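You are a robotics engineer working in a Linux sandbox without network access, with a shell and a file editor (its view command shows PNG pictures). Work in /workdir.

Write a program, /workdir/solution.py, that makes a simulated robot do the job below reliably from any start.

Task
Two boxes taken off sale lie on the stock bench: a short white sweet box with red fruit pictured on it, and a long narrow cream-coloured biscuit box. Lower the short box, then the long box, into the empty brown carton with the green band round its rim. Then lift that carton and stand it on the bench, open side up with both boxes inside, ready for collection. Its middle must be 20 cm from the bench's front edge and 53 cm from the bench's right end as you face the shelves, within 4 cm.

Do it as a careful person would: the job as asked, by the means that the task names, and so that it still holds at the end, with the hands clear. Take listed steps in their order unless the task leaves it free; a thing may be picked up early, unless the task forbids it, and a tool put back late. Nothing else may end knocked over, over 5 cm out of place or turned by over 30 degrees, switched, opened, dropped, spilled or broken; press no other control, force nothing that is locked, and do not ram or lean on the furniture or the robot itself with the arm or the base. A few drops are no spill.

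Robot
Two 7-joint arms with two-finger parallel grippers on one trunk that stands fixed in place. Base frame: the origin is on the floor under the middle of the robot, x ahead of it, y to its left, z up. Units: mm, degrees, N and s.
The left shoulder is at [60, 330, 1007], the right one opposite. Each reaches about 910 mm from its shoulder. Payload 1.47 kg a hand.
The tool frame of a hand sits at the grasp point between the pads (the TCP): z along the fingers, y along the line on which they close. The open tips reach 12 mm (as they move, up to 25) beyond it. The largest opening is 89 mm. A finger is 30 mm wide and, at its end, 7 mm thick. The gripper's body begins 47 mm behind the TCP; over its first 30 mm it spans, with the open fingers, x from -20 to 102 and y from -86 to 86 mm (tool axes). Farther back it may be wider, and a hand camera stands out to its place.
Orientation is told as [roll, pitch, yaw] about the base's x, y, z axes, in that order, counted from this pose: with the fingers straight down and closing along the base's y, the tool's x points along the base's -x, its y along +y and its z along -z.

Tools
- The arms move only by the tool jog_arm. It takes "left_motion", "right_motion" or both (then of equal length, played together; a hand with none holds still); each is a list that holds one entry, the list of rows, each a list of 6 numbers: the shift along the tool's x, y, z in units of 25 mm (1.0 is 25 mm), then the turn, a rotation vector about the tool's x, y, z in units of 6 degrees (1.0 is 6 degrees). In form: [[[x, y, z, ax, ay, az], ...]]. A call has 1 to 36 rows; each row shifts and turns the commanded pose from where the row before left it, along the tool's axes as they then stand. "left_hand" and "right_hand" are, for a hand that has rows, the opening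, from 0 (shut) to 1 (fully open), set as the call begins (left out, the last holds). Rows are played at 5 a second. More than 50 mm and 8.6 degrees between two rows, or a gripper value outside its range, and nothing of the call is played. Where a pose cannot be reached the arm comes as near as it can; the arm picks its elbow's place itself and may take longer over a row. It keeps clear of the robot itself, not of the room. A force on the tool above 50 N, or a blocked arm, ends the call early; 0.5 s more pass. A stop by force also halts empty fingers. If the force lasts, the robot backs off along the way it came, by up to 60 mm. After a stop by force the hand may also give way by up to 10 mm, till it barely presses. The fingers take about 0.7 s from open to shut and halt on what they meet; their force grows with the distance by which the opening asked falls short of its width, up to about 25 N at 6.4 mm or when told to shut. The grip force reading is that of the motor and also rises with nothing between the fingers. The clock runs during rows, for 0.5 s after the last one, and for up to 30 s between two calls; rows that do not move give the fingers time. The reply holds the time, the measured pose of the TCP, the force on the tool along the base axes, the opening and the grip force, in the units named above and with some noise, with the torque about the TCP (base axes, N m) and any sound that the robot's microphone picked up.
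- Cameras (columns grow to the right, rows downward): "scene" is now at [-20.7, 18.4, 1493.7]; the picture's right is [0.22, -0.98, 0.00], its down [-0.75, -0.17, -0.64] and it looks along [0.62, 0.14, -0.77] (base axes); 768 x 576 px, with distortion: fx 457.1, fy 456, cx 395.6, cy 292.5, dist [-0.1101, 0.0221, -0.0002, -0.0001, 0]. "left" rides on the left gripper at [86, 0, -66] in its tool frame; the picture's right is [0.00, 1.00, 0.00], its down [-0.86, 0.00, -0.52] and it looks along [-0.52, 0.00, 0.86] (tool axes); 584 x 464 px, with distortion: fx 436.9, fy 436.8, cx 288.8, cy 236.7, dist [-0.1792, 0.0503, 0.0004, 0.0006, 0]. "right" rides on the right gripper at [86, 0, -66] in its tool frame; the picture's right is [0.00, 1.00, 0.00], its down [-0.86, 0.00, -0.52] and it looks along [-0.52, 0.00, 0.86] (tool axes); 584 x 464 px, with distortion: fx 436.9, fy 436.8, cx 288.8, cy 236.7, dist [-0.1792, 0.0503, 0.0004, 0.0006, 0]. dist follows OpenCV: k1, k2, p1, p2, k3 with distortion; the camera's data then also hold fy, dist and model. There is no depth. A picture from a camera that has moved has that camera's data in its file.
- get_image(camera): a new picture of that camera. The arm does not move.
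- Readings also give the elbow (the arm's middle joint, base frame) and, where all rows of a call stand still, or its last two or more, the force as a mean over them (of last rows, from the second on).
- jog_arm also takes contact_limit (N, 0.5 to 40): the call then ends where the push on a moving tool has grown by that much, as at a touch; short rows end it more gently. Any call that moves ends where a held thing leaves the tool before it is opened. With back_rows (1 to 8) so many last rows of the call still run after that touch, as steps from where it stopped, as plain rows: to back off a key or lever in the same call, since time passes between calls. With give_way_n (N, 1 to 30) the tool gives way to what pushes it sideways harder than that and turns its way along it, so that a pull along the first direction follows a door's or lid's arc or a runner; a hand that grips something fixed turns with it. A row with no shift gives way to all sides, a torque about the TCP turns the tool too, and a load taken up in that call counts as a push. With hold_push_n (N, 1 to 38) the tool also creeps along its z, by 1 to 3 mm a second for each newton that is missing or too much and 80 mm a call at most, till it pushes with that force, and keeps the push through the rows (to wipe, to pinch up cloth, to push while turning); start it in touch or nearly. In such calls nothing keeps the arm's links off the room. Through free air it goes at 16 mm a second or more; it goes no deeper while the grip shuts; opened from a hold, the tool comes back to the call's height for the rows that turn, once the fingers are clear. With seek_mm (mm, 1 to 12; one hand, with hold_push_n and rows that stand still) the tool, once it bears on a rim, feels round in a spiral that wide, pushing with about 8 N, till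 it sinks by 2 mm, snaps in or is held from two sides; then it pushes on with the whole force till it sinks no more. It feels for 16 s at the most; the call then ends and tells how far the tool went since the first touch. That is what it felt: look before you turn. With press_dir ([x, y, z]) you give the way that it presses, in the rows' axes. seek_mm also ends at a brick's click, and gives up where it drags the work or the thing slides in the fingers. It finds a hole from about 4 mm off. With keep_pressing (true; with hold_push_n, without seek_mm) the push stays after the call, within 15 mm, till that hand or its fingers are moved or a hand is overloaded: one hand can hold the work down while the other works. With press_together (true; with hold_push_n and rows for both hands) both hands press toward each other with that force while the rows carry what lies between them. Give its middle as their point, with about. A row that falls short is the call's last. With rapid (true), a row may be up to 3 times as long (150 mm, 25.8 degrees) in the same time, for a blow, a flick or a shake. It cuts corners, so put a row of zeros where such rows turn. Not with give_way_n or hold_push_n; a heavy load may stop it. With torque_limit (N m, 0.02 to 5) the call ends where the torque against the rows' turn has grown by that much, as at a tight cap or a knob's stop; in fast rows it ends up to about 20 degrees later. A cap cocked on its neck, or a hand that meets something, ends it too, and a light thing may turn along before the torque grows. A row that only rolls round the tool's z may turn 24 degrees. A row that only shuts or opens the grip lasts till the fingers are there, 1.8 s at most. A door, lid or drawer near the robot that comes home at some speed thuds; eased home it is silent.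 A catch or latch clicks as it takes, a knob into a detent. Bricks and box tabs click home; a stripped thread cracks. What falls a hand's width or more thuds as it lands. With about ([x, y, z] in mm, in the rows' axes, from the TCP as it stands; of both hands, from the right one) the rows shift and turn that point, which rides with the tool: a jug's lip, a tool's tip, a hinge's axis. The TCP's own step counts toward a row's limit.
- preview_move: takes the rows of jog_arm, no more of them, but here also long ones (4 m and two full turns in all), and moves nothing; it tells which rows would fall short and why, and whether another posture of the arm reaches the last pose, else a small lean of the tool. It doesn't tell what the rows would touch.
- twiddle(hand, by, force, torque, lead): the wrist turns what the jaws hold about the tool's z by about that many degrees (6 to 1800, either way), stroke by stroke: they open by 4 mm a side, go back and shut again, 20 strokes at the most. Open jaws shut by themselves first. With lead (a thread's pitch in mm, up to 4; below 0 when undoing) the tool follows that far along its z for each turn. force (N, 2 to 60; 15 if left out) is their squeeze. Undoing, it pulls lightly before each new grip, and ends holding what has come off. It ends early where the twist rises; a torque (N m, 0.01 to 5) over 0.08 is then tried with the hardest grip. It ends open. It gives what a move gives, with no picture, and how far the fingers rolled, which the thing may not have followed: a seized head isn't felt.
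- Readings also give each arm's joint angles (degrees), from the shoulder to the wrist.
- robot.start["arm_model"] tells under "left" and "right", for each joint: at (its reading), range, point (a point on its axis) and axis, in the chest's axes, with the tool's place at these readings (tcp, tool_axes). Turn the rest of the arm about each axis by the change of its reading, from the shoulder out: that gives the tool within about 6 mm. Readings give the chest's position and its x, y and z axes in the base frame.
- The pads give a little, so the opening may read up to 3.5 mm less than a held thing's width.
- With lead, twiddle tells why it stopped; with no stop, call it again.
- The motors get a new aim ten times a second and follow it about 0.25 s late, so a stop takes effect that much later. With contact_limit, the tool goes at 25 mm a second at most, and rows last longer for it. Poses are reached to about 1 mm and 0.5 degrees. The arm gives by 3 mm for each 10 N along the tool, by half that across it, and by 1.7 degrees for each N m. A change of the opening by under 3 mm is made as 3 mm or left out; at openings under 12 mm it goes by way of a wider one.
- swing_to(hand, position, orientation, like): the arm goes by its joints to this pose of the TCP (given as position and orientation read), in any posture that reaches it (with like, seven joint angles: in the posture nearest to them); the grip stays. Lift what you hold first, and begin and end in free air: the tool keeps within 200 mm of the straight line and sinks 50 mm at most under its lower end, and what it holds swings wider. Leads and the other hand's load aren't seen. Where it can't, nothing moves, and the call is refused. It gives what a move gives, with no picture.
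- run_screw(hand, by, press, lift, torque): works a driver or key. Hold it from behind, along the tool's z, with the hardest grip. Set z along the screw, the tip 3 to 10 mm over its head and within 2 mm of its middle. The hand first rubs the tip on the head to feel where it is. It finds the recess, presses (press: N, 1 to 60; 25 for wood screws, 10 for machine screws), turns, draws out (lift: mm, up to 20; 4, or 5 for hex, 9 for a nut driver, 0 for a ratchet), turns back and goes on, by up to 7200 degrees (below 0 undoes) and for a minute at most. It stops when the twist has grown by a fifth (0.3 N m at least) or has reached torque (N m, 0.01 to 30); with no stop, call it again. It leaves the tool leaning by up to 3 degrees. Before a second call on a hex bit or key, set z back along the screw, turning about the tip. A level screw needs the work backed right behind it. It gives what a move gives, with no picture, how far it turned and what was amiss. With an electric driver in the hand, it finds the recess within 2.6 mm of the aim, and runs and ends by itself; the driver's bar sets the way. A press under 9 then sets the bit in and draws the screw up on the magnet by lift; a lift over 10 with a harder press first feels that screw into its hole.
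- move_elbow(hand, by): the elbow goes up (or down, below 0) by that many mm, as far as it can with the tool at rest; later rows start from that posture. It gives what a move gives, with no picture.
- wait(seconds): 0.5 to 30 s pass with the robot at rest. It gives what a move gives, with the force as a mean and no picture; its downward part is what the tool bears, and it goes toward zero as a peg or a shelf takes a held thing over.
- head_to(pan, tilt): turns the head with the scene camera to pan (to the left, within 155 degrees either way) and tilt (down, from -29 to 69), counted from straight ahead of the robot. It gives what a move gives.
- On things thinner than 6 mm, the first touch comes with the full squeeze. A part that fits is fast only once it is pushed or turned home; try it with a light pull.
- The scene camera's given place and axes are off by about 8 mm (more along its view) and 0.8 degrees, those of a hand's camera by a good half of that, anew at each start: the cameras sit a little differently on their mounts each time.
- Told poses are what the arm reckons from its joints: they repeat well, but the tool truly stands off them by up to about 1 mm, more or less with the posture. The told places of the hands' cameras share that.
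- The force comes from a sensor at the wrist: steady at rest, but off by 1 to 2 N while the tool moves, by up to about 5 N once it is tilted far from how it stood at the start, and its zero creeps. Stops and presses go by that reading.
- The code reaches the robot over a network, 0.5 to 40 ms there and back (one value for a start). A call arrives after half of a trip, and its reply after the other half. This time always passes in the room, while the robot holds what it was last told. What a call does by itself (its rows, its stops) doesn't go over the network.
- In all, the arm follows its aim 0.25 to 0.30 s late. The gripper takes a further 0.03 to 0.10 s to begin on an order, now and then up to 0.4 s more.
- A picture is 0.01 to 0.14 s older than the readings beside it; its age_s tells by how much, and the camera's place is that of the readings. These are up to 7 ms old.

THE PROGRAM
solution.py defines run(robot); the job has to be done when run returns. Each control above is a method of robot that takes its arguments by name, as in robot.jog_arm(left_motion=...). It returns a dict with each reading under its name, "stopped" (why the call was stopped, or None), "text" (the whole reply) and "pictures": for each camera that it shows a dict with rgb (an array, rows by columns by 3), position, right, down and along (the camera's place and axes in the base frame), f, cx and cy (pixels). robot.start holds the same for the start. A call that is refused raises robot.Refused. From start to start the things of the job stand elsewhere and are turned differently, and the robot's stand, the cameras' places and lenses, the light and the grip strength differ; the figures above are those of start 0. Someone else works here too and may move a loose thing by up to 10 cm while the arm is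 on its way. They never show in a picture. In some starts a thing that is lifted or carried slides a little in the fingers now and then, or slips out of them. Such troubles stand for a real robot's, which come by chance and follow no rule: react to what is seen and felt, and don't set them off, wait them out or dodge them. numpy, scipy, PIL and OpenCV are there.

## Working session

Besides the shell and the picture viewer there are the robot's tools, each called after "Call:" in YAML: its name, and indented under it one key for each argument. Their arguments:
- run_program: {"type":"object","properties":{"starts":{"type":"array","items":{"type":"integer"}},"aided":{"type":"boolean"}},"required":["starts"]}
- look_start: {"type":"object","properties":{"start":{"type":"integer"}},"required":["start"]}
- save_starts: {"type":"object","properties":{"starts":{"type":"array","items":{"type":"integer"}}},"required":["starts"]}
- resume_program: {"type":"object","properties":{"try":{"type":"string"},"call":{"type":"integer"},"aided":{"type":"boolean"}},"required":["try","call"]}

Start 0 reads:
time_s: 0.0
left_position: [343.6, 188.0, 1267.0]
left_orientation: [0.0, 0.0, 0.1]
left_wrist_force: [0.0, 0.0, 0.0]
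left_ft_torque: [0.0, 0.0, 0.0]
left_width: 88.7
left_gripper_force: 0.1
left_joint angles: [56.7, -19.4, -19.9, 83.2, -7.2, 114.9, -145.1]
left_elbow: [47.0, 382.0, 1300.1]
right_position: [297.5, -117.6, 1264.5]
right_orientation: [0.0, 0.0, 0.0]
right_wrist_force: [0.0, 0.0, 0.0]
right_ft_torque: [0.0, 0.0, 0.0]
right_width: 88.7
right_gripper_force: 0.1
right_joint angles: [44.4, -17.8, -1.7, 83.9, -0.6, 113.9, -137.6]
right_elbow: [33.0, -359.0, 1302.0]
chest position: [-0.2, -0.2, 1006.8]
chest axes: [[1.0, -0.0002, 0.0], [0.0002, 1.0, 0.0], [0.0, 0.0, 1.0]]
head pan, tilt: [12.8, 50.3]
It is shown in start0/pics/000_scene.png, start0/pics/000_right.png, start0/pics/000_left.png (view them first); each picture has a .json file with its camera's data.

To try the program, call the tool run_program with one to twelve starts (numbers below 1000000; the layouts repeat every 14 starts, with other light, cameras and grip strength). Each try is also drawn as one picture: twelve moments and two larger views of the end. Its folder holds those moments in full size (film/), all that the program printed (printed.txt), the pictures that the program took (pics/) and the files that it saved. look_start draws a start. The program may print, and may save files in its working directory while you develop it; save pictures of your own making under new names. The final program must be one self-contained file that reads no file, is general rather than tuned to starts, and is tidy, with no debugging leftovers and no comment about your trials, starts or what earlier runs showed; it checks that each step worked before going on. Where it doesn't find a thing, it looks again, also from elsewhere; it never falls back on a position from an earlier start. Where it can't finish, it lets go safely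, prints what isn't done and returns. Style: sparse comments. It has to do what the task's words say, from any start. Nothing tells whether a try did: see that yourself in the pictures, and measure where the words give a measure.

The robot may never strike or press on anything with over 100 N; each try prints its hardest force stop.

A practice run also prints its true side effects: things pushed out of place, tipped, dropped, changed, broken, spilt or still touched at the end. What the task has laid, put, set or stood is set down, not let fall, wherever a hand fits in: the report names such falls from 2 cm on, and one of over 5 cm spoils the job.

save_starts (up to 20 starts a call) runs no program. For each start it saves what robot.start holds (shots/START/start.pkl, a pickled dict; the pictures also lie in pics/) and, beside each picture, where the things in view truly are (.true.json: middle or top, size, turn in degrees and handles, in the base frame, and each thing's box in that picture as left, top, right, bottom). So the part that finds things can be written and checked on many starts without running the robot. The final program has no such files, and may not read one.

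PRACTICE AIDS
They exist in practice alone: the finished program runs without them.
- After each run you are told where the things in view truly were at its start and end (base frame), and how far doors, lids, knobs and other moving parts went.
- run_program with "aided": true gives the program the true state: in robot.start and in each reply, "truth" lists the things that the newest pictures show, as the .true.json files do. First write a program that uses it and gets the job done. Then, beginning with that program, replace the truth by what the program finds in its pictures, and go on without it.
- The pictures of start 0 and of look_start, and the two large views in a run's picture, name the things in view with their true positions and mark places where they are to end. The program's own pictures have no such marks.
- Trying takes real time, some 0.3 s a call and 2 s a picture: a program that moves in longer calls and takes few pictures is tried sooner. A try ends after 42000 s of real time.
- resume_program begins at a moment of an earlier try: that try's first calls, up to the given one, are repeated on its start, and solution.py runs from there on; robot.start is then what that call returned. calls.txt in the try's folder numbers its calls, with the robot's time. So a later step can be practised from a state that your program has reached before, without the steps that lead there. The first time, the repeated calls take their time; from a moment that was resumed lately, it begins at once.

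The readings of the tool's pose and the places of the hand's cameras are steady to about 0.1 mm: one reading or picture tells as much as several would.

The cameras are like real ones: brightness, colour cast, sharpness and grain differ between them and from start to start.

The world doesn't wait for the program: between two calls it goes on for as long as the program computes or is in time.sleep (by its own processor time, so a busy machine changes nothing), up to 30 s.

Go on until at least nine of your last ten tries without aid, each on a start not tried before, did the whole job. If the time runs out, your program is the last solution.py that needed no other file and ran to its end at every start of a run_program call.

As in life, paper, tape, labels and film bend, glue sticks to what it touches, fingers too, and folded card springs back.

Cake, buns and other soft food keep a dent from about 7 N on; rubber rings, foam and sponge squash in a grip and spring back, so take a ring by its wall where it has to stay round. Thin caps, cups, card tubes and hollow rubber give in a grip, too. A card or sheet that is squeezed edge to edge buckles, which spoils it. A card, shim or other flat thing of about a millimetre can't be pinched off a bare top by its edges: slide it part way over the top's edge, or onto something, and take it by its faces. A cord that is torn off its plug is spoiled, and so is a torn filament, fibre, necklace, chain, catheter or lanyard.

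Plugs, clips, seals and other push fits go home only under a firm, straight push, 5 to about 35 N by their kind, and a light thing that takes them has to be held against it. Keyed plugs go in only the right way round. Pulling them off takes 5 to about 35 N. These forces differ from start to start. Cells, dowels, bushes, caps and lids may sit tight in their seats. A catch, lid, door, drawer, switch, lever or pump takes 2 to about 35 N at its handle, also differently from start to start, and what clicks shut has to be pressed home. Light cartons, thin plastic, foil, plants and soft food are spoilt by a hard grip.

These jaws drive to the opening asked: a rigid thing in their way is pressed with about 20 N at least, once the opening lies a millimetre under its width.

```bash
cd /workdir; ls -laR . | head -50; cat start0/pics/*.json; nproc; free -g; python3 -c "import cv2, scipy, numpy; print(cv2.__version__, scipy.__version__, numpy.__version__)"; pip list 2>/dev/null
```

```text
.:
total 16
drwxr-xr-x  4 agent agent 4096 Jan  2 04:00 .
drwxr-xr-x 22 root  root  4096 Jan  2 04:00 ..
drwxr-xr-x  2 agent agent 4096 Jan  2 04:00 pics
drwxr-xr-x  3 agent agent 4096 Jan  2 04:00 start0

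./pics:
total 8
drwxr-xr-x 2 agent agent 4096 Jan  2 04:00 .
drwxr-xr-x 4 agent agent 4096 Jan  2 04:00 ..

./start0:
total 12
drwxr-xr-x 3 agent agent 4096 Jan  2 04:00 .
drwxr-xr-x 4 agent agent 4096 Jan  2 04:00 ..
drwxr-xr-x 2 agent agent 4096 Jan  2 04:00 pics

./start0/pics:
total 1224
drwxr-xr-x 2 agent agent   4096 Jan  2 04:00 .
drwxr-xr-x 3 agent agent   4096 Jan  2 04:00 ..
-rw-r--r-- 1 agent agent    270 Jan  1  1970 000_left.json
-rw-r--r-- 1 agent agent 370293 Jan  1  1970 000_left.png
-rw-r--r-- 1 agent agent    272 Jan  1  1970 000_right.json
-rw-r--r-- 1 agent agent 318572 Jan  1  1970 000_right.png
-rw-r--r-- 1 agent agent    273 Jan  1  1970 000_scene.json
-rw-r--r-- 1 agent agent 540014 Jan  1  1970 000_scene.png
{"position": [257.2, 188.3, 1333.3], "right": [-0.0019, 1.0, 0.0019], "down": [0.8552, 0.0005, 0.5184], "along": [0.5184, 0.0026, -0.8552], "f": 436.9, "cx": 288.8, "cy": 236.7, "fy": 436.8, "dist": [-0.1792, 0.0503, 0.0004, 0.0006, 0], "model": "radial", "age_s": 0.02}{"position": [211.3, -117.2, 1331.2], "right": [-0.0018, 1.0, 0.0019], "down": [0.8553, 0.0006, 0.5181], "along": [0.5181, 0.0026, -0.8553], "f": 436.9, "cx": 288.8, "cy": 236.7, "fy": 436.8, "dist": [-0.1792, 0.0503, 0.0004, 0.0006, 0], "model": "radial", "age_s": 0.036}{"position": [-20.7, 18.4, 1493.7], "right": [0.2213, -0.9752, 0.0], "down": [-0.75, -0.1702, -0.6391], "along": [0.6233, 0.1414, -0.7691], "f": 457.1, "cx": 395.6, "cy": 292.5, "fy": 456.0, "dist": [-0.1101, 0.0221, -0.0002, -0.0001, 0], "model": "radial", "age_s": 0.025}2
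               total        used        free      shared  buff/cache   available
Mem:               3           0           3           0           0           3
Swap:              0           0           0
4.12.0 1.16.1 2.3.5
```

View /workdir/start0/pics/000_scene.png

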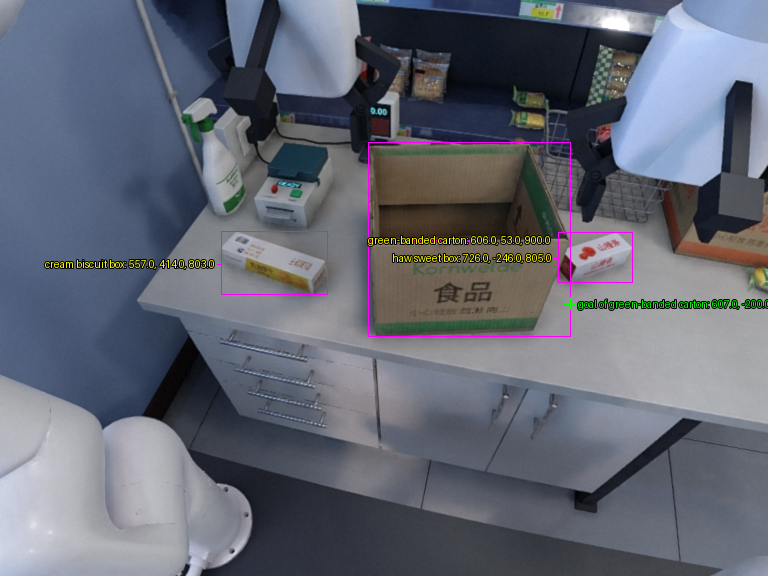

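View /workdir/start0/pics/000_right.png

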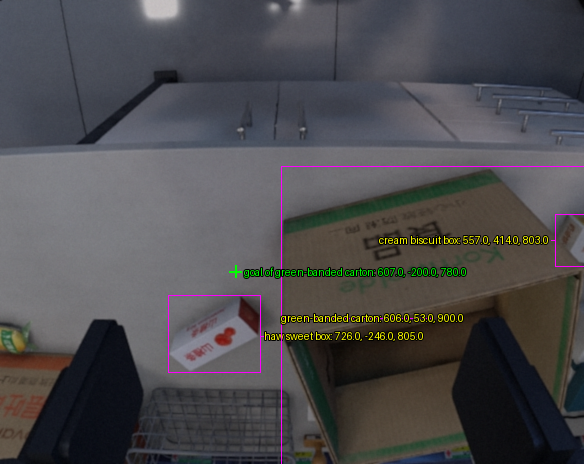

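View /workdir/start0/pics/000_left.png

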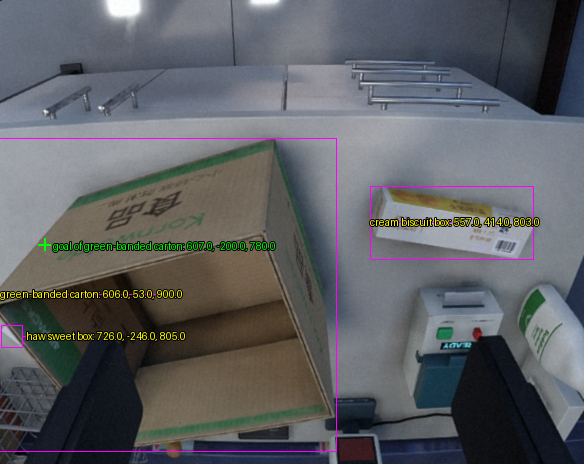

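Call:
save_starts:
  starts: [0,1,2,3,4,5,6,7,8,9,10,11,12,13,14,15,16,17,18,19]

```text
shots/0: start.pkl, pics/000_scene.true.json, pics/000_right.true.json, pics/000_left.true.json
shots/1: start.pkl, pics/000_scene.true.json, pics/000_right.true.json, pics/000_left.true.json
shots/2: start.pkl, pics/000_scene.true.json, pics/000_right.true.json, pics/000_left.true.json
shots/3: start.pkl, pics/000_scene.true.json, pics/000_right.true.json, pics/000_left.true.json
shots/4: start.pkl, pics/000_scene.true.json, pics/000_right.true.json, pics/000_left.true.json
shots/5: start.pkl, pics/000_scene.true.json, pics/000_right.true.json, pics/000_left.true.json
shots/6: start.pkl, pics/000_scene.true.json, pics/000_right.true.json, pics/000_left.true.json
shots/7: start.pkl, pics/000_scene.true.json, pics/000_right.true.json, pics/000_left.true.json
shots/8: start.pkl, pics/000_scene.true.json, pics/000_right.true.json, pics/000_left.true.json
shots/9: start.pkl, pics/000_scene.true.json, pics/000_right.true.json, pics/000_left.true.json
shots/10: start.pkl, pics/000_scene.true.json, pics/000_right.true.json, pics/000_left.true.json
shots/11: start.pkl, pics/000_scene.true.json, pics/000_right.true.json, pics/000_left.true.json
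shots/12: start.pkl, pics/000_scene.true.json, pics/000_right.true.json, pics/000_left.true.json
shots/13: start.pkl, pics/000_scene.true.json, pics/000_right.true.json, pics/000_left.true.json
shots/14: start.pkl, pics/000_scene.true.json, pics/000_right.true.json, pics/000_left.true.json
shots/15: start.pkl, pics/000_scene.true.json, pics/000_right.true.json, pics/000_left.true.json
shots/16: start.pkl, pics/000_scene.true.json, pics/000_right.true.json, pics/000_left.true.json
shots/17: start.pkl, pics/000_scene.true.json, pics/000_right.true.json, pics/000_left.true.json
shots/18: start.pkl, pics/000_scene.true.json, pics/000_right.true.json, pics/000_left.true.json
shots/19: start.pkl, pics/000_scene.true.json, pics/000_right.true.json, pics/000_left.true.json
```

```bash
cd /workdir; ls shots/0 shots/0/pics; cat shots/0/pics/000_scene.true.json; echo; python3 -c "
import pickle, numpy as np, pprint
s=pickle.load(open('shots/0/start.pkl','rb'))
for k,v in s.items():
    if k=='pictures':
        for c,p in v.items(): print(c,{a:(b if a!='rgb' else b.shape) for a,b in p.items()})
    else: print(k, v)
"
```

```text
shots/0:
pics
start.pkl

shots/0/pics:
000_left.json
000_left.png
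000_left.true.json
000_right.json
000_right.png
000_right.true.json
000_scene.json
000_scene.png
000_scene.true.json
{"time_s": 0.0, "things": [{"name": "haw sweet box", "centre": [726.0, -246.0, 805.0], "size": [52.0, 150.0, 50.0], "yaw": -145.0, "tilt": 0, "foot_top_z": [780.0, 830.0], "box": [558, 232, 632, 282]}, {"name": "green-banded carton", "centre": [606.0, 53.0, 900.0], "size": [266.0, 305.0, 240.0], "yaw": -164.0, "tilt": 0, "foot_top_z": [780.0, 1020.0], "box": [368, 142, 570, 336]}, {"name": "cream biscuit box", "centre": [557.0, 414.0, 803.0], "size": [222.0, 56.0, 46.0], "yaw": 80.0, "tilt": 0, "foot_top_z": [780.0, 826.0], "box": [221, 231, 327, 294]}, {"name": "stock bench", "top": [767.0, -50.0, 780.0], "size": [1320.0, 675.0], "yaw": -90.0}]}
stopped None
text time_s: 0.0
left_position: [343.6, 188.0, 1267.0]
left_orientation: [0.0, 0.0, 0.1]
left_wrist_force: [0.0, 0.0, 0.0]
left_ft_torque: [0.0, 0.0, 0.0]
left_width: 88.7
left_gripper_force: 0.1
left_joint angles: [56.7, -19.4, -19.9, 83.2, -7.2, 114.9, -145.1]
left_elbow: [47.0, 382.0, 1300.1]
right_position: [297.5, -117.6, 1264.5]
right_orientation: [0.0, 0.0, 0.0]
right_wrist_force: [0.0, 0.0, 0.0]
right_ft_torque: [0.0, 0.0, 0.0]
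right_width: 88.7
right_gripper_force: 0.1
right_joint angles: [44.4, -17.8, -1.7, 83.9, -0.6, 113.9, -137.6]
right_elbow: [33.0, -359.0, 1302.0]
chest position: [-0.2, -0.2, 1006.8]
chest axes: [[1.0, -0.0002, 0.0], [0.0002, 1.0, 0.0], [0.0, 0.0, 1.0]]
head pan, tilt: [12.8, 50.3]
time_s 0.0
left_position [343.6, 188.0, 1267.0]
left_orientation [0.0, 0.0, 0.1]
left_wrist_force [0.0, 0.0, 0.0]
left_ft_torque [0.0, 0.0, 0.0]
left_width 88.7
left_gripper_force 0.1
left_joint angles [56.7, -19.4, -19.9, 83.2, -7.2, 114.9, -145.1]
left_elbow [47.0, 382.0, 1300.1]
right_position [297.5, -117.6, 1264.5]
right_orientation [0.0, 0.0, 0.0]
right_wrist_force [0.0, 0.0, 0.0]
right_ft_torque [0.0, 0.0, 0.0]
right_width 88.7
right_gripper_force 0.1
right_joint angles [44.4, -17.8, -1.7, 83.9, -0.6, 113.9, -137.6]
right_elbow [33.0, -359.0, 1302.0]
chest position [-0.2, -0.2, 1006.8]
chest axes [[1.0, -0.0002, 0.0], [0.0002, 1.0, 0.0], [0.0, 0.0, 1.0]]
head pan, tilt [12.8, 50.3]
scene {'position': array([ -20.7,   18.4, 1493.7]), 'right': array([ 0.2213, -0.9752,  0.    ]), 'down': array([-0.75  , -0.1702, -0.6391]), 'along': array([ 0.6233,  0.1414, -0.7691]), 'f': 457.1, 'cx': 395.6, 'cy': 292.5, 'fy': 456.0, 'dist': array([-1.101e-01,  2.210e-02, -2.000e-04, -1.000e-04,  0.000e+00]), 'model': 'radial', 'age_s': 0.025, 'rgb': (576, 768, 3)}
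right {'position': array([ 211.3, -117.2, 1331.2]), 'right': array([-0.0018,  1.    ,  0.0019]), 'down': array([8.553e-01, 6.000e-04, 5.181e-01]), 'along': array([ 0.5181,  0.0026, -0.8553]), 'f': 436.9, 'cx': 288.8, 'cy': 236.7, 'fy': 436.8, 'dist': array([-0.1792,  0.0503,  0.0004,  0.0006,  0.    ]), 'model': 'radial', 'age_s': 0.036, 'rgb': (464, 584, 3)}
left {'position': array([ 257.2,  188.3, 1333.3]), 'right': array([-0.0019,  1.    ,  0.0019]), 'down': array([8.552e-01, 5.000e-04, 5.184e-01]), 'along': array([ 0.5184,  0.0026, -0.8552]), 'f': 436.9, 'cx': 288.8, 'cy': 236.7, 'fy': 436.8, 'dist': array([-0.1792,  0.0503,  0.0004,  0.0006,  0.    ]), 'model': 'radial', 'age_s': 0.02, 'rgb': (464, 584, 3)}
arm_model {'left': {'at': [56.72, -19.38, -19.93, 83.2, -7.19, 114.91, -145.14], 'range': [[-175.0, 175.0], [-116.0, 118.0], [-175.0, 175.0], [-3.0, 181.0], [-175.0, 175.0], [-95.0, 178.0], [-175.0, 175.0]], 'point': [[60.0, 330.0, 0.0], [60.0, 330.0, 0.0], [6.6, 411.3, 276.4], [47.1, 382.2, 292.8], [281.1, 231.4, 506.9], [281.1, 231.4, 506.9], [343.6, 188.0, 409.9]], 'axis': [[0.0, 0.0, -1.0], [0.836, 0.5488, 0.0], [0.1821, -0.2775, -0.9433], [0.6095, 0.7847, -0.1131], [-0.7446, 0.5175, -0.4216], [0.5706, 0.8212, 0.0004], [-0.0006, 0.0, 1.0]], 'slides': [False, False, False, False, False, False, False], 'tcp': [343.6, 188.0, 260.1], 'tool_axes': [[-1.0, -0.0012, -0.0006], [-0.0012, 1.0, 0.0], [0.0006, 0.0, -1.0]]}, 'right': {'at': [44.4, -17.77, -1.74, 83.91, -0.6, 113.85, -137.56], 'range': [[-175.0, 175.0], [-116.0, 118.0], [-175.0, 175.0], [-3.0, 181.0], [-175.0, 175.0], [-95.0, 178.0], [-175.0, 175.0]], 'point': [[60.0, -330.0, 0.0], [60.0, -330.0, 0.0], [-3.9, -392.6, 279.0], [32.9, -358.8, 295.0], [241.3, -168.9, 504.4], [241.3, -168.9, 504.4], [297.3, -117.6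, 407.4]], 'axis': [[0.0, 0.0, 1.0], [-0.6997, 0.7145, 0.0], [-0.2181, -0.2136, 0.9523], [-0.6786, 0.7344, 0.0093], [0.6742, 0.6179, 0.4045], [-0.6755, 0.7373, -0.0004], [0.0003, -0.0002, -1.0]], 'slides': [False, False, False, False, False, False, False], 'tcp': [297.4, -117.6, 257.6], 'tool_axes': [[-1.0, -0.0009, -0.0003], [-0.0009, 1.0, -0.0002], [0.0003, -0.0002, -1.0]]}}
```

```bash
cd /workdir; mkdir -p view; python3 -c "
import pickle, numpy as np, cv2
for g in range(4):
    ims=[]
    for i in range(g*4,g*4+4):
        s=pickle.load(open(f'shots/{i}/start.pkl','rb'))
        im=s['pictures']['scene']['rgb'][:,:,::-1].copy()
        cv2.putText(im,str(i),(10,560),0,1,(0,255,255),2)
        ims.append(im)
    cv2.imwrite(f'view/m{g}.png',np.vstack([np.hstack(ims[:2]),np.hstack(ims[2:])]))
"
```

```text
(no output)
```

View /workdir/view/m0.png

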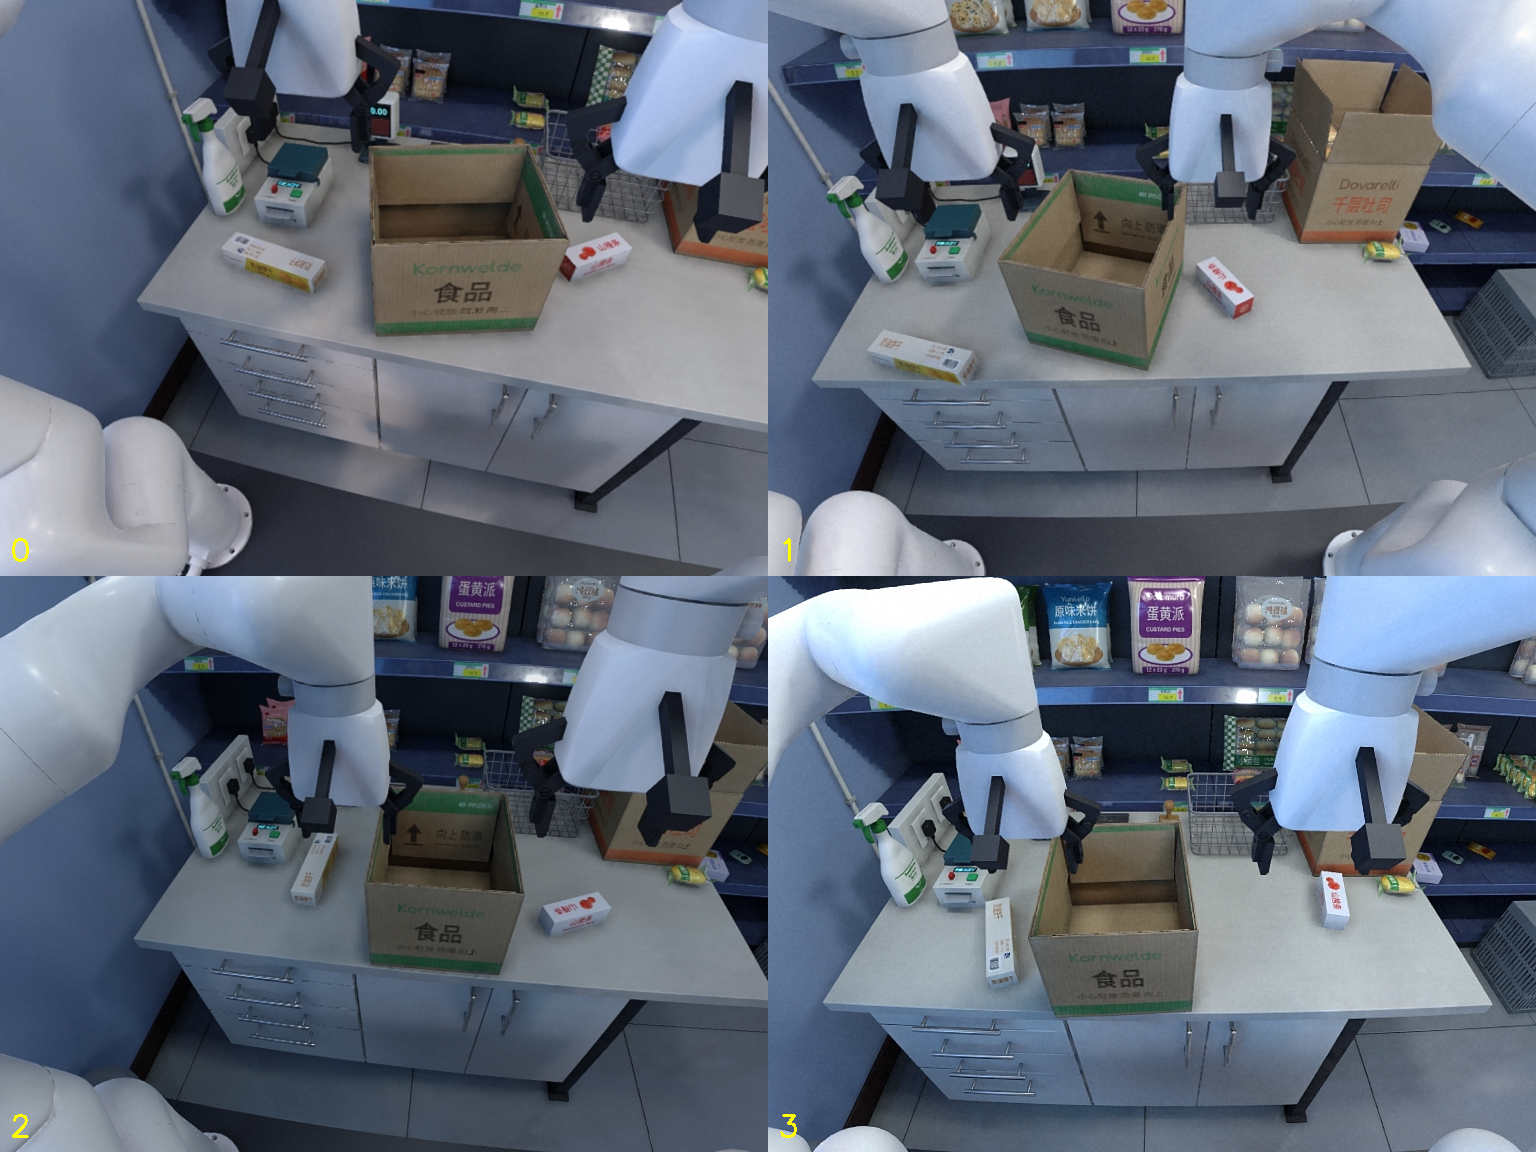

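View /workdir/view/m1.png

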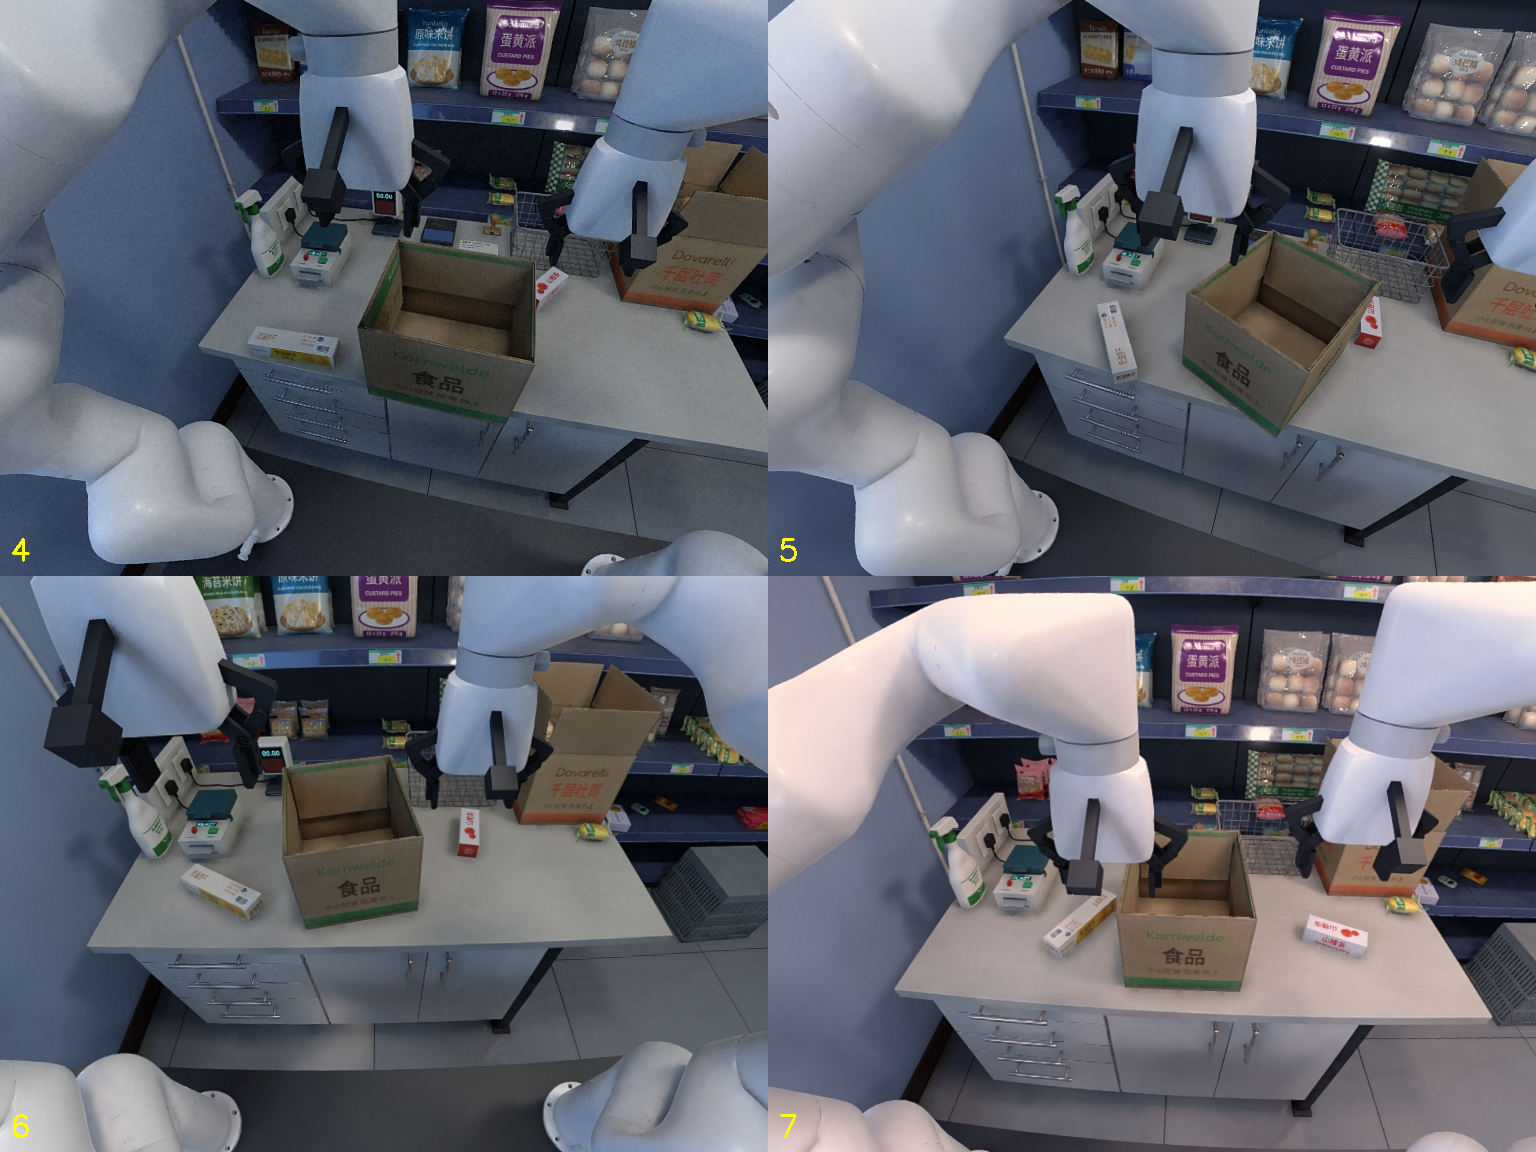

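View /workdir/view/m2.png

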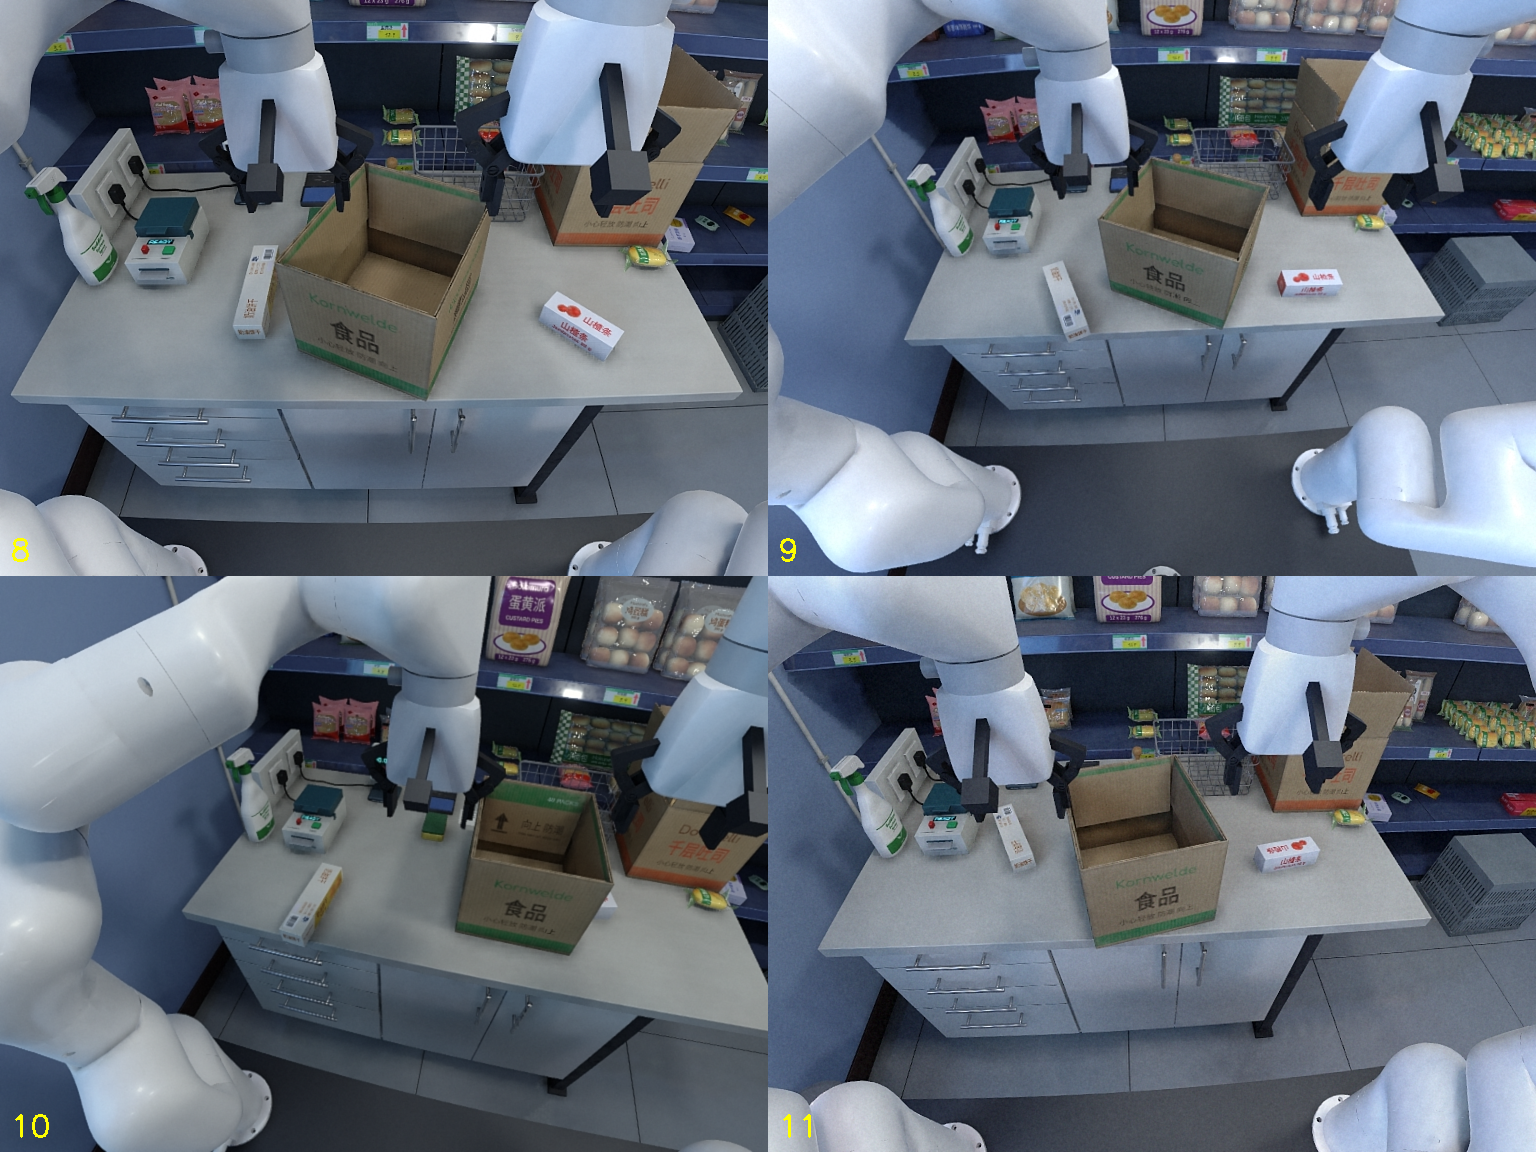

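View /workdir/view/m3.png

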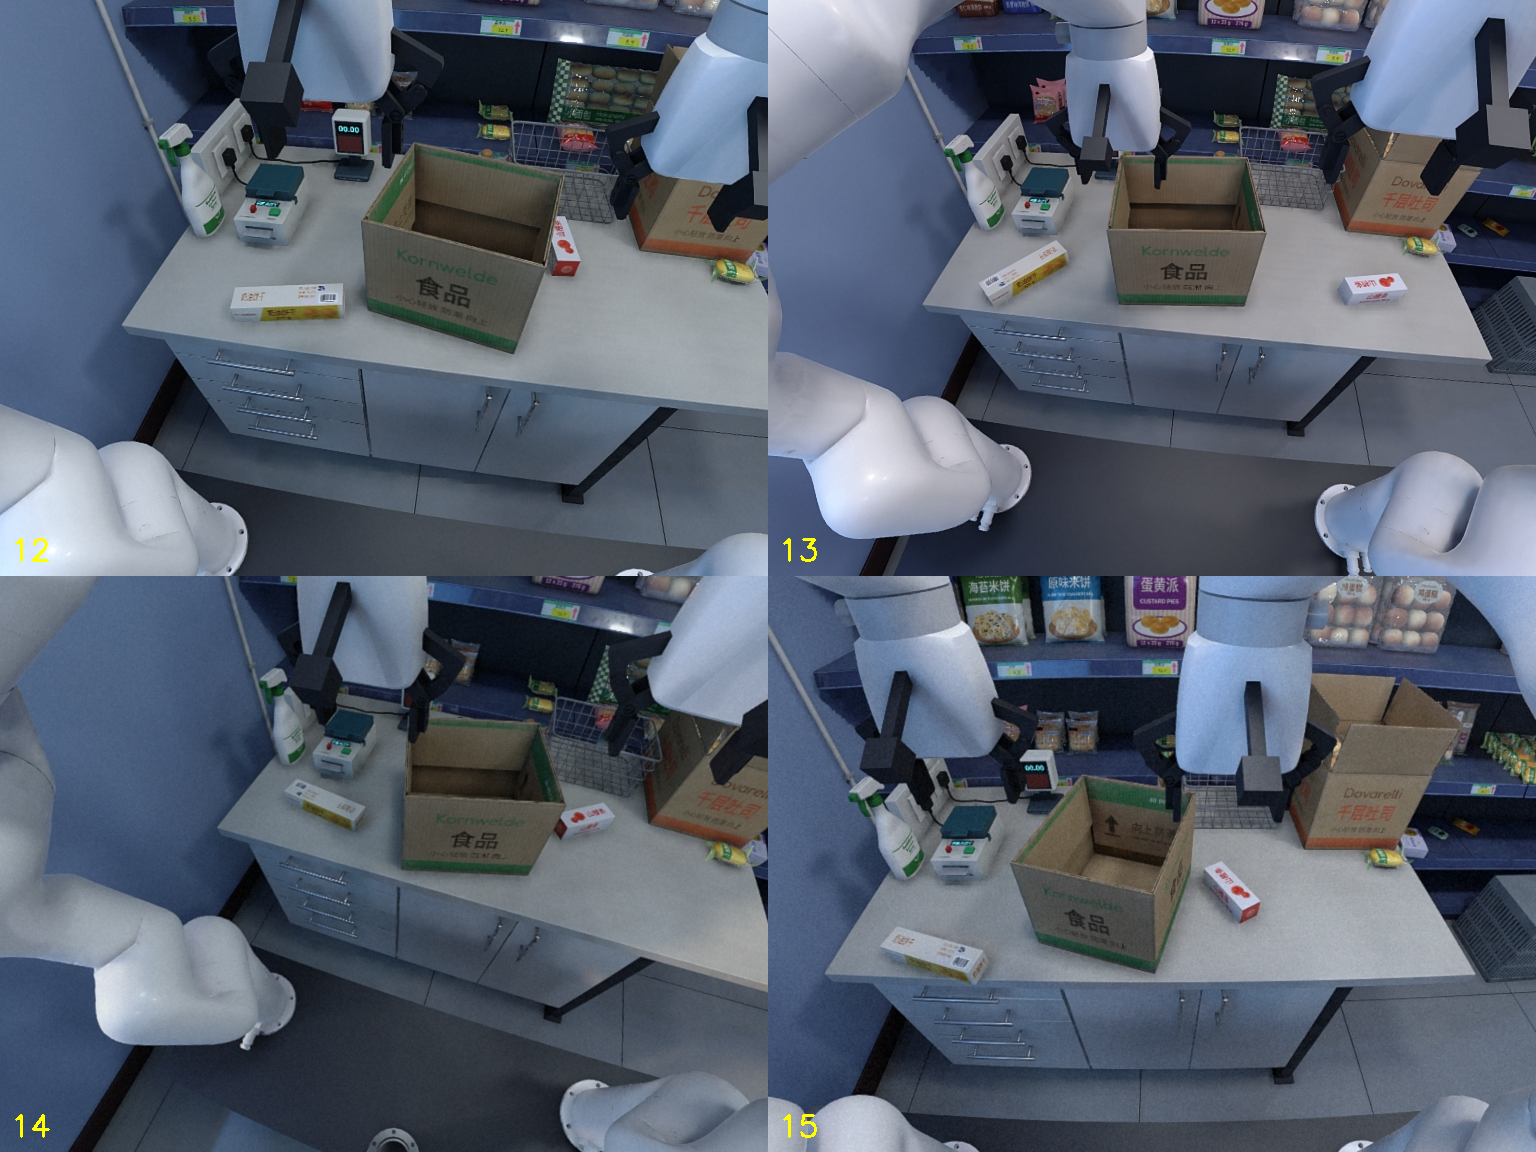

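```bash
cd /workdir; python3 -c "
import json,pickle
for i in range(20):
    T={}
    for c in ['scene','left','right']:
        for t in json.load(open(f'shots/{i}/pics/000_{c}.true.json'))['things']: T[t['name']]=t
    s=pickle.load(open(f'shots/{i}/start.pkl','rb'))
    print(i, s['head pan, tilt'], s['left_position'], s['right_position'], s['chest position'],s['pictures']['scene']['f'],s['pictures']['left']['f'])
    for n,t in sorted(T.items()): print('    ',n,t.get('centre',t.get('top')),t['size'],t['yaw'],t.get('tilt'))
"
```

```text
0 [12.8, 50.3] [343.6, 188.0, 1267.0] [297.5, -117.6, 1264.5] [-0.2, -0.2, 1006.8] 457.1 436.9
     cream biscuit box [557.0, 414.0, 803.0] [222.0, 56.0, 46.0] 80.0 0
     green-banded carton [606.0, 53.0, 900.0] [266.0, 305.0, 240.0] -164.0 0
     haw sweet box [726.0, -246.0, 805.0] [52.0, 150.0, 50.0] -145.0 0
     stock bench [767.0, -50.0, 780.0] [1320.0, 675.0] -90.0 None
1 [-1.2, 46.9] [343.0, 188.8, 1246.0] [383.5, -77.2, 1211.1] [-0.0, -0.1, 1007.0] 420.6 436.9
     cream biscuit box [452.0, 470.0, 803.0] [222.0, 56.0, 46.0] -105.0 0
     green-banded carton [610.0, 92.0, 900.0] [266.0, 305.0, 240.0] -107.0 0
     haw sweet box [633.0, -165.0, 805.0] [52.0, 150.0, 50.0] -60.0 0
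     stock bench [767.0, 0.0, 780.0] [1320.0, 675.0] -90.0 None
2 [7.0, 42.5] [373.0, 118.4, 1210.5] [295.0, -124.9, 1299.1] [-0.0, -0.1, 1007.0] 415.2 436.9
     cream biscuit box [721.0, 300.0, 803.0] [222.0, 56.0, 46.0] -2.0 0
     green-banded carton [620.0, -5.0, 900.0] [266.0, 305.0, 240.0] -89.0 0
     haw sweet box [635.0, -315.0, 805.0] [52.0, 150.0, 50.0] 23.0 0
3 [0.4, 39.9] [359.4, 155.9, 1210.7] [288.5, -138.6, 1272.1] [0.1, -0.0, 1006.9] 421.0 436.9
     cream biscuit box [571.0, 365.0, 803.0] [222.0, 56.0, 46.0] -162.0 0
     green-banded carton [556.0, 91.0, 900.0] [266.0, 305.0, 240.0] 93.0 0
     haw sweet box [698.0, -406.0, 805.0] [52.0, 150.0, 50.0] 79.0 0
4 [12.4, 45.3] [292.3, 132.5, 1282.3] [365.1, -142.1, 1211.1] [-0.1, -0.1, 1006.9] 346.8 436.9
     cream biscuit box [405.0, 397.0, 803.0] [222.0, 56.0, 46.0] -87.0 0
     green-banded carton [458.0, 29.0, 900.0] [266.0, 305.0, 240.0] -3.0 0
     haw sweet box [738.0, -215.0, 805.0] [52.0, 150.0, 50.0] -127.0 0
5 [18.8, 43.2] [301.7, 107.7, 1278.1] [330.1, -210.7, 1267.2] [-0.0, -0.1, 1007.0] 360.4 436.9
     cream biscuit box [487.0, 327.0, 803.0] [222.0, 56.0, 46.0] 35.0 0
     green-banded carton [562.0, -29.0, 900.0] [266.0, 305.0, 240.0] 64.0 0
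     haw sweet box [756.0, -274.0, 805.0] [52.0, 150.0, 50.0] -92.0 0
6 [-1.8, 48.0] [273.9, 167.1, 1319.9] [376.4, -107.4, 1211.8] [0.0, -0.0, 1006.9] 363.1 436.9
     cream biscuit box [555.0, 411.0, 803.0] [222.0, 56.0, 46.0] -118.0 0
     green-banded carton [628.0, 90.0, 900.0] [266.0, 305.0, 240.0] 101.0 0
     haw sweet box [752.0, -226.0, 805.0] [52.0, 150.0, 50.0] -100.0 0
     stock bench [767.0, 0.0, 780.0] [1320.0, 675.0] -90.0 None
7 [3.3, 37.8] [310.4, 79.3, 1237.6] [338.2, -197.6, 1253.6] [0.1, 0.0, 1006.9] 370.7 436.9
     cream biscuit box [644.0, 251.0, 803.0] [222.0, 56.0, 46.0] 149.0 0
     green-banded carton [618.0, -14.0, 900.0] [266.0, 305.0, 240.0] 90.0 0
     haw sweet box [624.0, -404.0, 805.0] [52.0, 150.0, 50.0] -23.0 0
     stock bench [767.0, -50.0, 780.0] [1320.0, 675.0] -90.0 None
8 [-0.9, 47.8] [379.0, 97.5, 1210.7] [287.8, -138.4, 1279.2] [-0.1, 0.1, 1007.0] 455.2 436.9
     cream biscuit box [605.0, 269.0, 803.0] [222.0, 56.0, 46.0] 1.0 0
     green-banded carton [550.0, -10.0, 900.0] [266.0, 305.0, 240.0] 65.0 0
     haw sweet box [505.0, -379.0, 805.0] [52.0, 150.0, 50.0] 136.0 0
     stock bench [717.0, 0.0, 780.0] [1320.0, 675.0] -90.0 None
9 [-2.3, 52.9] [386.7, 63.9, 1211.2] [297.3, -254.3, 1250.2] [0.1, 0.0, 1007.0] 345.9 436.9
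     cream biscuit box [499.0, 211.0, 803.0] [222.0, 56.0, 46.0] -158.0 0
     green-banded carton [589.0, -94.0, 900.0] [266.0, 305.0, 240.0] 153.0 0
     haw sweet box [517.0, -416.0, 805.0] [52.0, 150.0, 50.0] 179.0 0
     stock bench [768.0, -100.0, 780.0] [1320.0, 675.0] -90.0 None
10 [12.9, 45.3] [384.7, 76.1, 1211.2] [343.9, -187.7, 1270.7] [0.1, -0.0, 1006.9] 376.6 436.9
     cream biscuit box [504.0, 345.0, 803.0] [222.0, 56.0, 46.0] 175.0 0
     green-banded carton [663.0, -132.0, 900.0] [266.0, 305.0, 240.0] -91.0 0
     haw sweet box [708.0, -330.0, 805.0] [52.0, 150.0, 50.0] 102.0 0
     stock bench [768.0, -50.0, 780.0] [1320.0, 675.0] -90.0 None
11 [-4.7, 46.9] [366.8, 137.2, 1210.9] [357.2, -159.5, 1242.9] [-0.1, -0.1, 1007.0] 400.5 436.9
     cream biscuit box [775.0, 326.0, 803.0] [222.0, 56.0, 46.0] 24.0 0
     green-banded carton [612.0, 1.0, 900.0] [266.0, 305.0, 240.0] 103.0 0
     haw sweet box [664.0, -370.0, 805.0] [52.0, 150.0, 50.0] 10.0 0
12 [8.7, 49.3] [295.0, 123.7, 1303.6] [343.0, -188.7, 1240.8] [0.0, 0.0, 1007.0] 440.2 436.9
     cream biscuit box [507.0, 323.0, 803.0] [222.0, 56.0, 46.0] -78.0 0
     green-banded carton [627.0, -10.0, 900.0] [266.0, 305.0, 240.0] -12.0 0
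     haw sweet box [767.0, -236.0, 805.0] [52.0, 150.0, 50.0] -83.0 0
     stock bench [768.0, -50.0, 780.0] [1320.0, 675.0] -90.0 None
13 [6.2, 52.7] [377.6, 102.4, 1211.1] [275.3, -163.6, 1307.4] [0.0, 0.0, 1007.1] 357.6 436.9
     cream biscuit box [525.0, 417.0, 803.0] [222.0, 56.0, 46.0] 138.0 0
     green-banded carton [615.0, 29.0, 900.0] [266.0, 305.0, 240.0] -174.0 0
     haw sweet box [570.0, -454.0, 805.0] [52.0, 150.0, 50.0] 12.0 0
     stock bench [767.0, -50.0, 780.0] [1320.0, 675.0] -90.0 None
14 [18.6, 55.5] [279.6, 155.9, 1282.8] [295.8, -123.4, 1306.2] [0.0, 0.1, 1007.0] 360.1 436.9
     cream biscuit box [557.0, 414.0, 803.0] [222.0, 56.0, 46.0] 80.0 0
     green-banded carton [606.0, 53.0, 900.0] [266.0, 305.0, 240.0] -164.0 0
     haw sweet box [726.0, -246.0, 805.0] [52.0, 150.0, 50.0] -145.0 0
     stock bench [767.0, -50.0, 780.0] [1320.0, 675.0] -90.0 None
15 [-0.9, 43.9] [339.5, 194.1, 1279.4] [313.8, -64.8, 1276.5] [0.0, -0.1, 1006.9] 402.5 436.9
     cream biscuit box [452.0, 470.0, 803.0] [222.0, 56.0, 46.0] -105.0 0
     green-banded carton [610.0, 92.0, 900.0] [266.0, 305.0, 240.0] -107.0 0
     haw sweet box [633.0, -165.0, 805.0] [52.0, 150.0, 50.0] -60.0 0
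     stock bench [767.0, 0.0, 780.0] [1320.0, 675.0] -90.0 None
16 [9.9, 44.6] [357.8, 158.7, 1210.8] [293.5, -128.8, 1313.7] [0.1, -0.1, 1006.9] 426.2 436.9
     cream biscuit box [721.0, 300.0, 803.0] [222.0, 56.0, 46.0] -2.0 0
     green-banded carton [620.0, -5.0, 900.0] [266.0, 305.0, 240.0] -89.0 0
     haw sweet box [635.0, -315.0, 805.0] [52.0, 150.0, 50.0] 23.0 0
17 [-1.4, 49.6] [296.7, 121.5, 1307.9] [305.4, -96.1, 1267.5] [-0.1, 0.1, 1007.0] 410.3 436.9
     cream biscuit box [571.0, 365.0, 803.0] [222.0, 56.0, 46.0] -162.0 0
     green-banded carton [556.0, 91.0, 900.0] [266.0, 305.0, 240.0] 93.0 0
     haw sweet box [698.0, -406.0, 805.0] [52.0, 150.0, 50.0] 79.0 0
18 [20.7, 56.2] [355.8, 163.4, 1232.5] [297.8, -117.5, 1304.9] [-0.2, 0.0, 1007.1] 419.0 436.9
     cream biscuit box [405.0, 397.0, 803.0] [222.0, 56.0, 46.0] -87.0 0
     green-banded carton [458.0, 29.0, 900.0] [266.0, 305.0, 240.0] -3.0 0
     haw sweet box [738.0, -215.0, 805.0] [52.0, 150.0, 50.0] -127.0 0
19 [4.2, 48.5] [304.9, 98.0, 1270.1] [292.5, -131.0, 1295.1] [-0.0, -0.0, 1007.0] 374.2 436.9
     cream biscuit box [487.0, 327.0, 803.0] [222.0, 56.0, 46.0] 35.0 0
     green-banded carton [562.0, -29.0, 900.0] [266.0, 305.0, 240.0] 64.0 0
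     haw sweet box [756.0, -274.0, 805.0] [52.0, 150.0, 50.0] -92.0 0
```

```bash
cd /workdir; cat > util.py <<'EOF'
import numpy as np, cv2, json, pickle
def proj(cam,P):
    P=np.asarray(P,float); d=P-np.asarray(cam['position'])
    z=d@np.asarray(cam['along']); x=d@np.asarray(cam['right'])/z; y=d@np.asarray(cam['down'])/z
    k1,k2,p1,p2,k3=cam['dist']; r2=x*x+y*y; s=1+k1*r2+k2*r2*r2+k3*r2**3
    xd=x*s+2*p1*x*y+p2*(r2+2*x*x); yd=y*s+p1*(r2+2*y*y)+2*p2*x*y
    return np.stack([cam['f']*xd+cam['cx'],cam['fy']*yd+cam['cy']],-1)
def rays(cam,uv):
    K=np.array([[cam['f'],0,cam['cx']],[0,cam['fy'],cam['cy']],[0,0,1]])
    n=cv2.undistortPointsIter(np.asarray(uv,float).reshape(-1,1,2),K,np.asarray(cam['dist'],float),None,None,(3,30,1e-7)).reshape(-1,2)
    return n[:,:1]*np.asarray(cam['right'])+n[:,1:]*np.asarray(cam['down'])+np.asarray(cam['along'])
def onplane(cam,uv,z):
    r=rays(cam,uv); p=np.asarray(cam['position']); return p+r*((z-p[2])/r[:,2:3])
def ortho(cam,z,x0=300,x1=1200,y0=-850,y1=750,res=2):
    xs=np.arange(x1,x0,-res); ys=np.arange(y1,y0,-res)
    P=np.stack([*np.meshgrid(xs,ys,indexing='ij'),np.full((len(xs),len(ys)),z)],-1)
    uv=proj(cam,P).astype(np.float32)
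    return cv2.remap(cam['rgb'],uv[...,0],uv[...,1],cv2.INTER_LINEAR)
def corners(t):
    c=np.array(t['centre']); s=np.array(t['size'])/2; a=np.radians(t['yaw'])
    R=np.array([[np.cos(a),-np.sin(a),0],[np.sin(a),np.cos(a),0],[0,0,1]])
    return np.array([c+R@(s*[i,j,k]) for k in(-1,1) for i,j in((-1,-1),(1,-1),(1,1),(-1,1))])
def drawbox(im,cam,C,col,S=1):
    for a,b in [(0,1),(1,2),(2,3),(3,0),(4,5),(5,6),(6,7),(7,4),(0,4),(1,5),(2,6),(3,7)]:
        t=np.linspace(0,1,12)[:,None]; uv=(proj(cam,C[a]*(1-t)+C[b]*t)+.5)*S-.5
        cv2.polylines(im,[np.round(uv*8).astype(np.int32)],False,col,1,cv2.LINE_AA,3)
def truth(i):
    T={}
    for c in ['scene','left','right']:
        for t in json.load(open(f'shots/{i}/pics/000_{c}.true.json'))['things']: T[t['name']]=t
    return T
def start(i): return pickle.load(open(f'shots/{i}/start.pkl','rb'))
EOF
python3 -c "
from util import *
s=start(8);T=truth(8)
cam=s['pictures']['scene']
im=cv2.resize(cam['rgb'][:,:,::-1],None,fx=2,fy=2,interpolation=cv2.INTER_CUBIC)
for n,t in T.items():
    if 'centre' in t: drawbox(im,cam,corners(t),(255,0,255),2)
    else: drawbox(im,cam,corners(dict(centre=t['top'],size=t['size']+[0],yaw=t['yaw'])),(0,255,255),2)
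cv2.imwrite('view/a.png',im[:900])
"
```

```text
(no output)
```

View /workdir/view/a.png

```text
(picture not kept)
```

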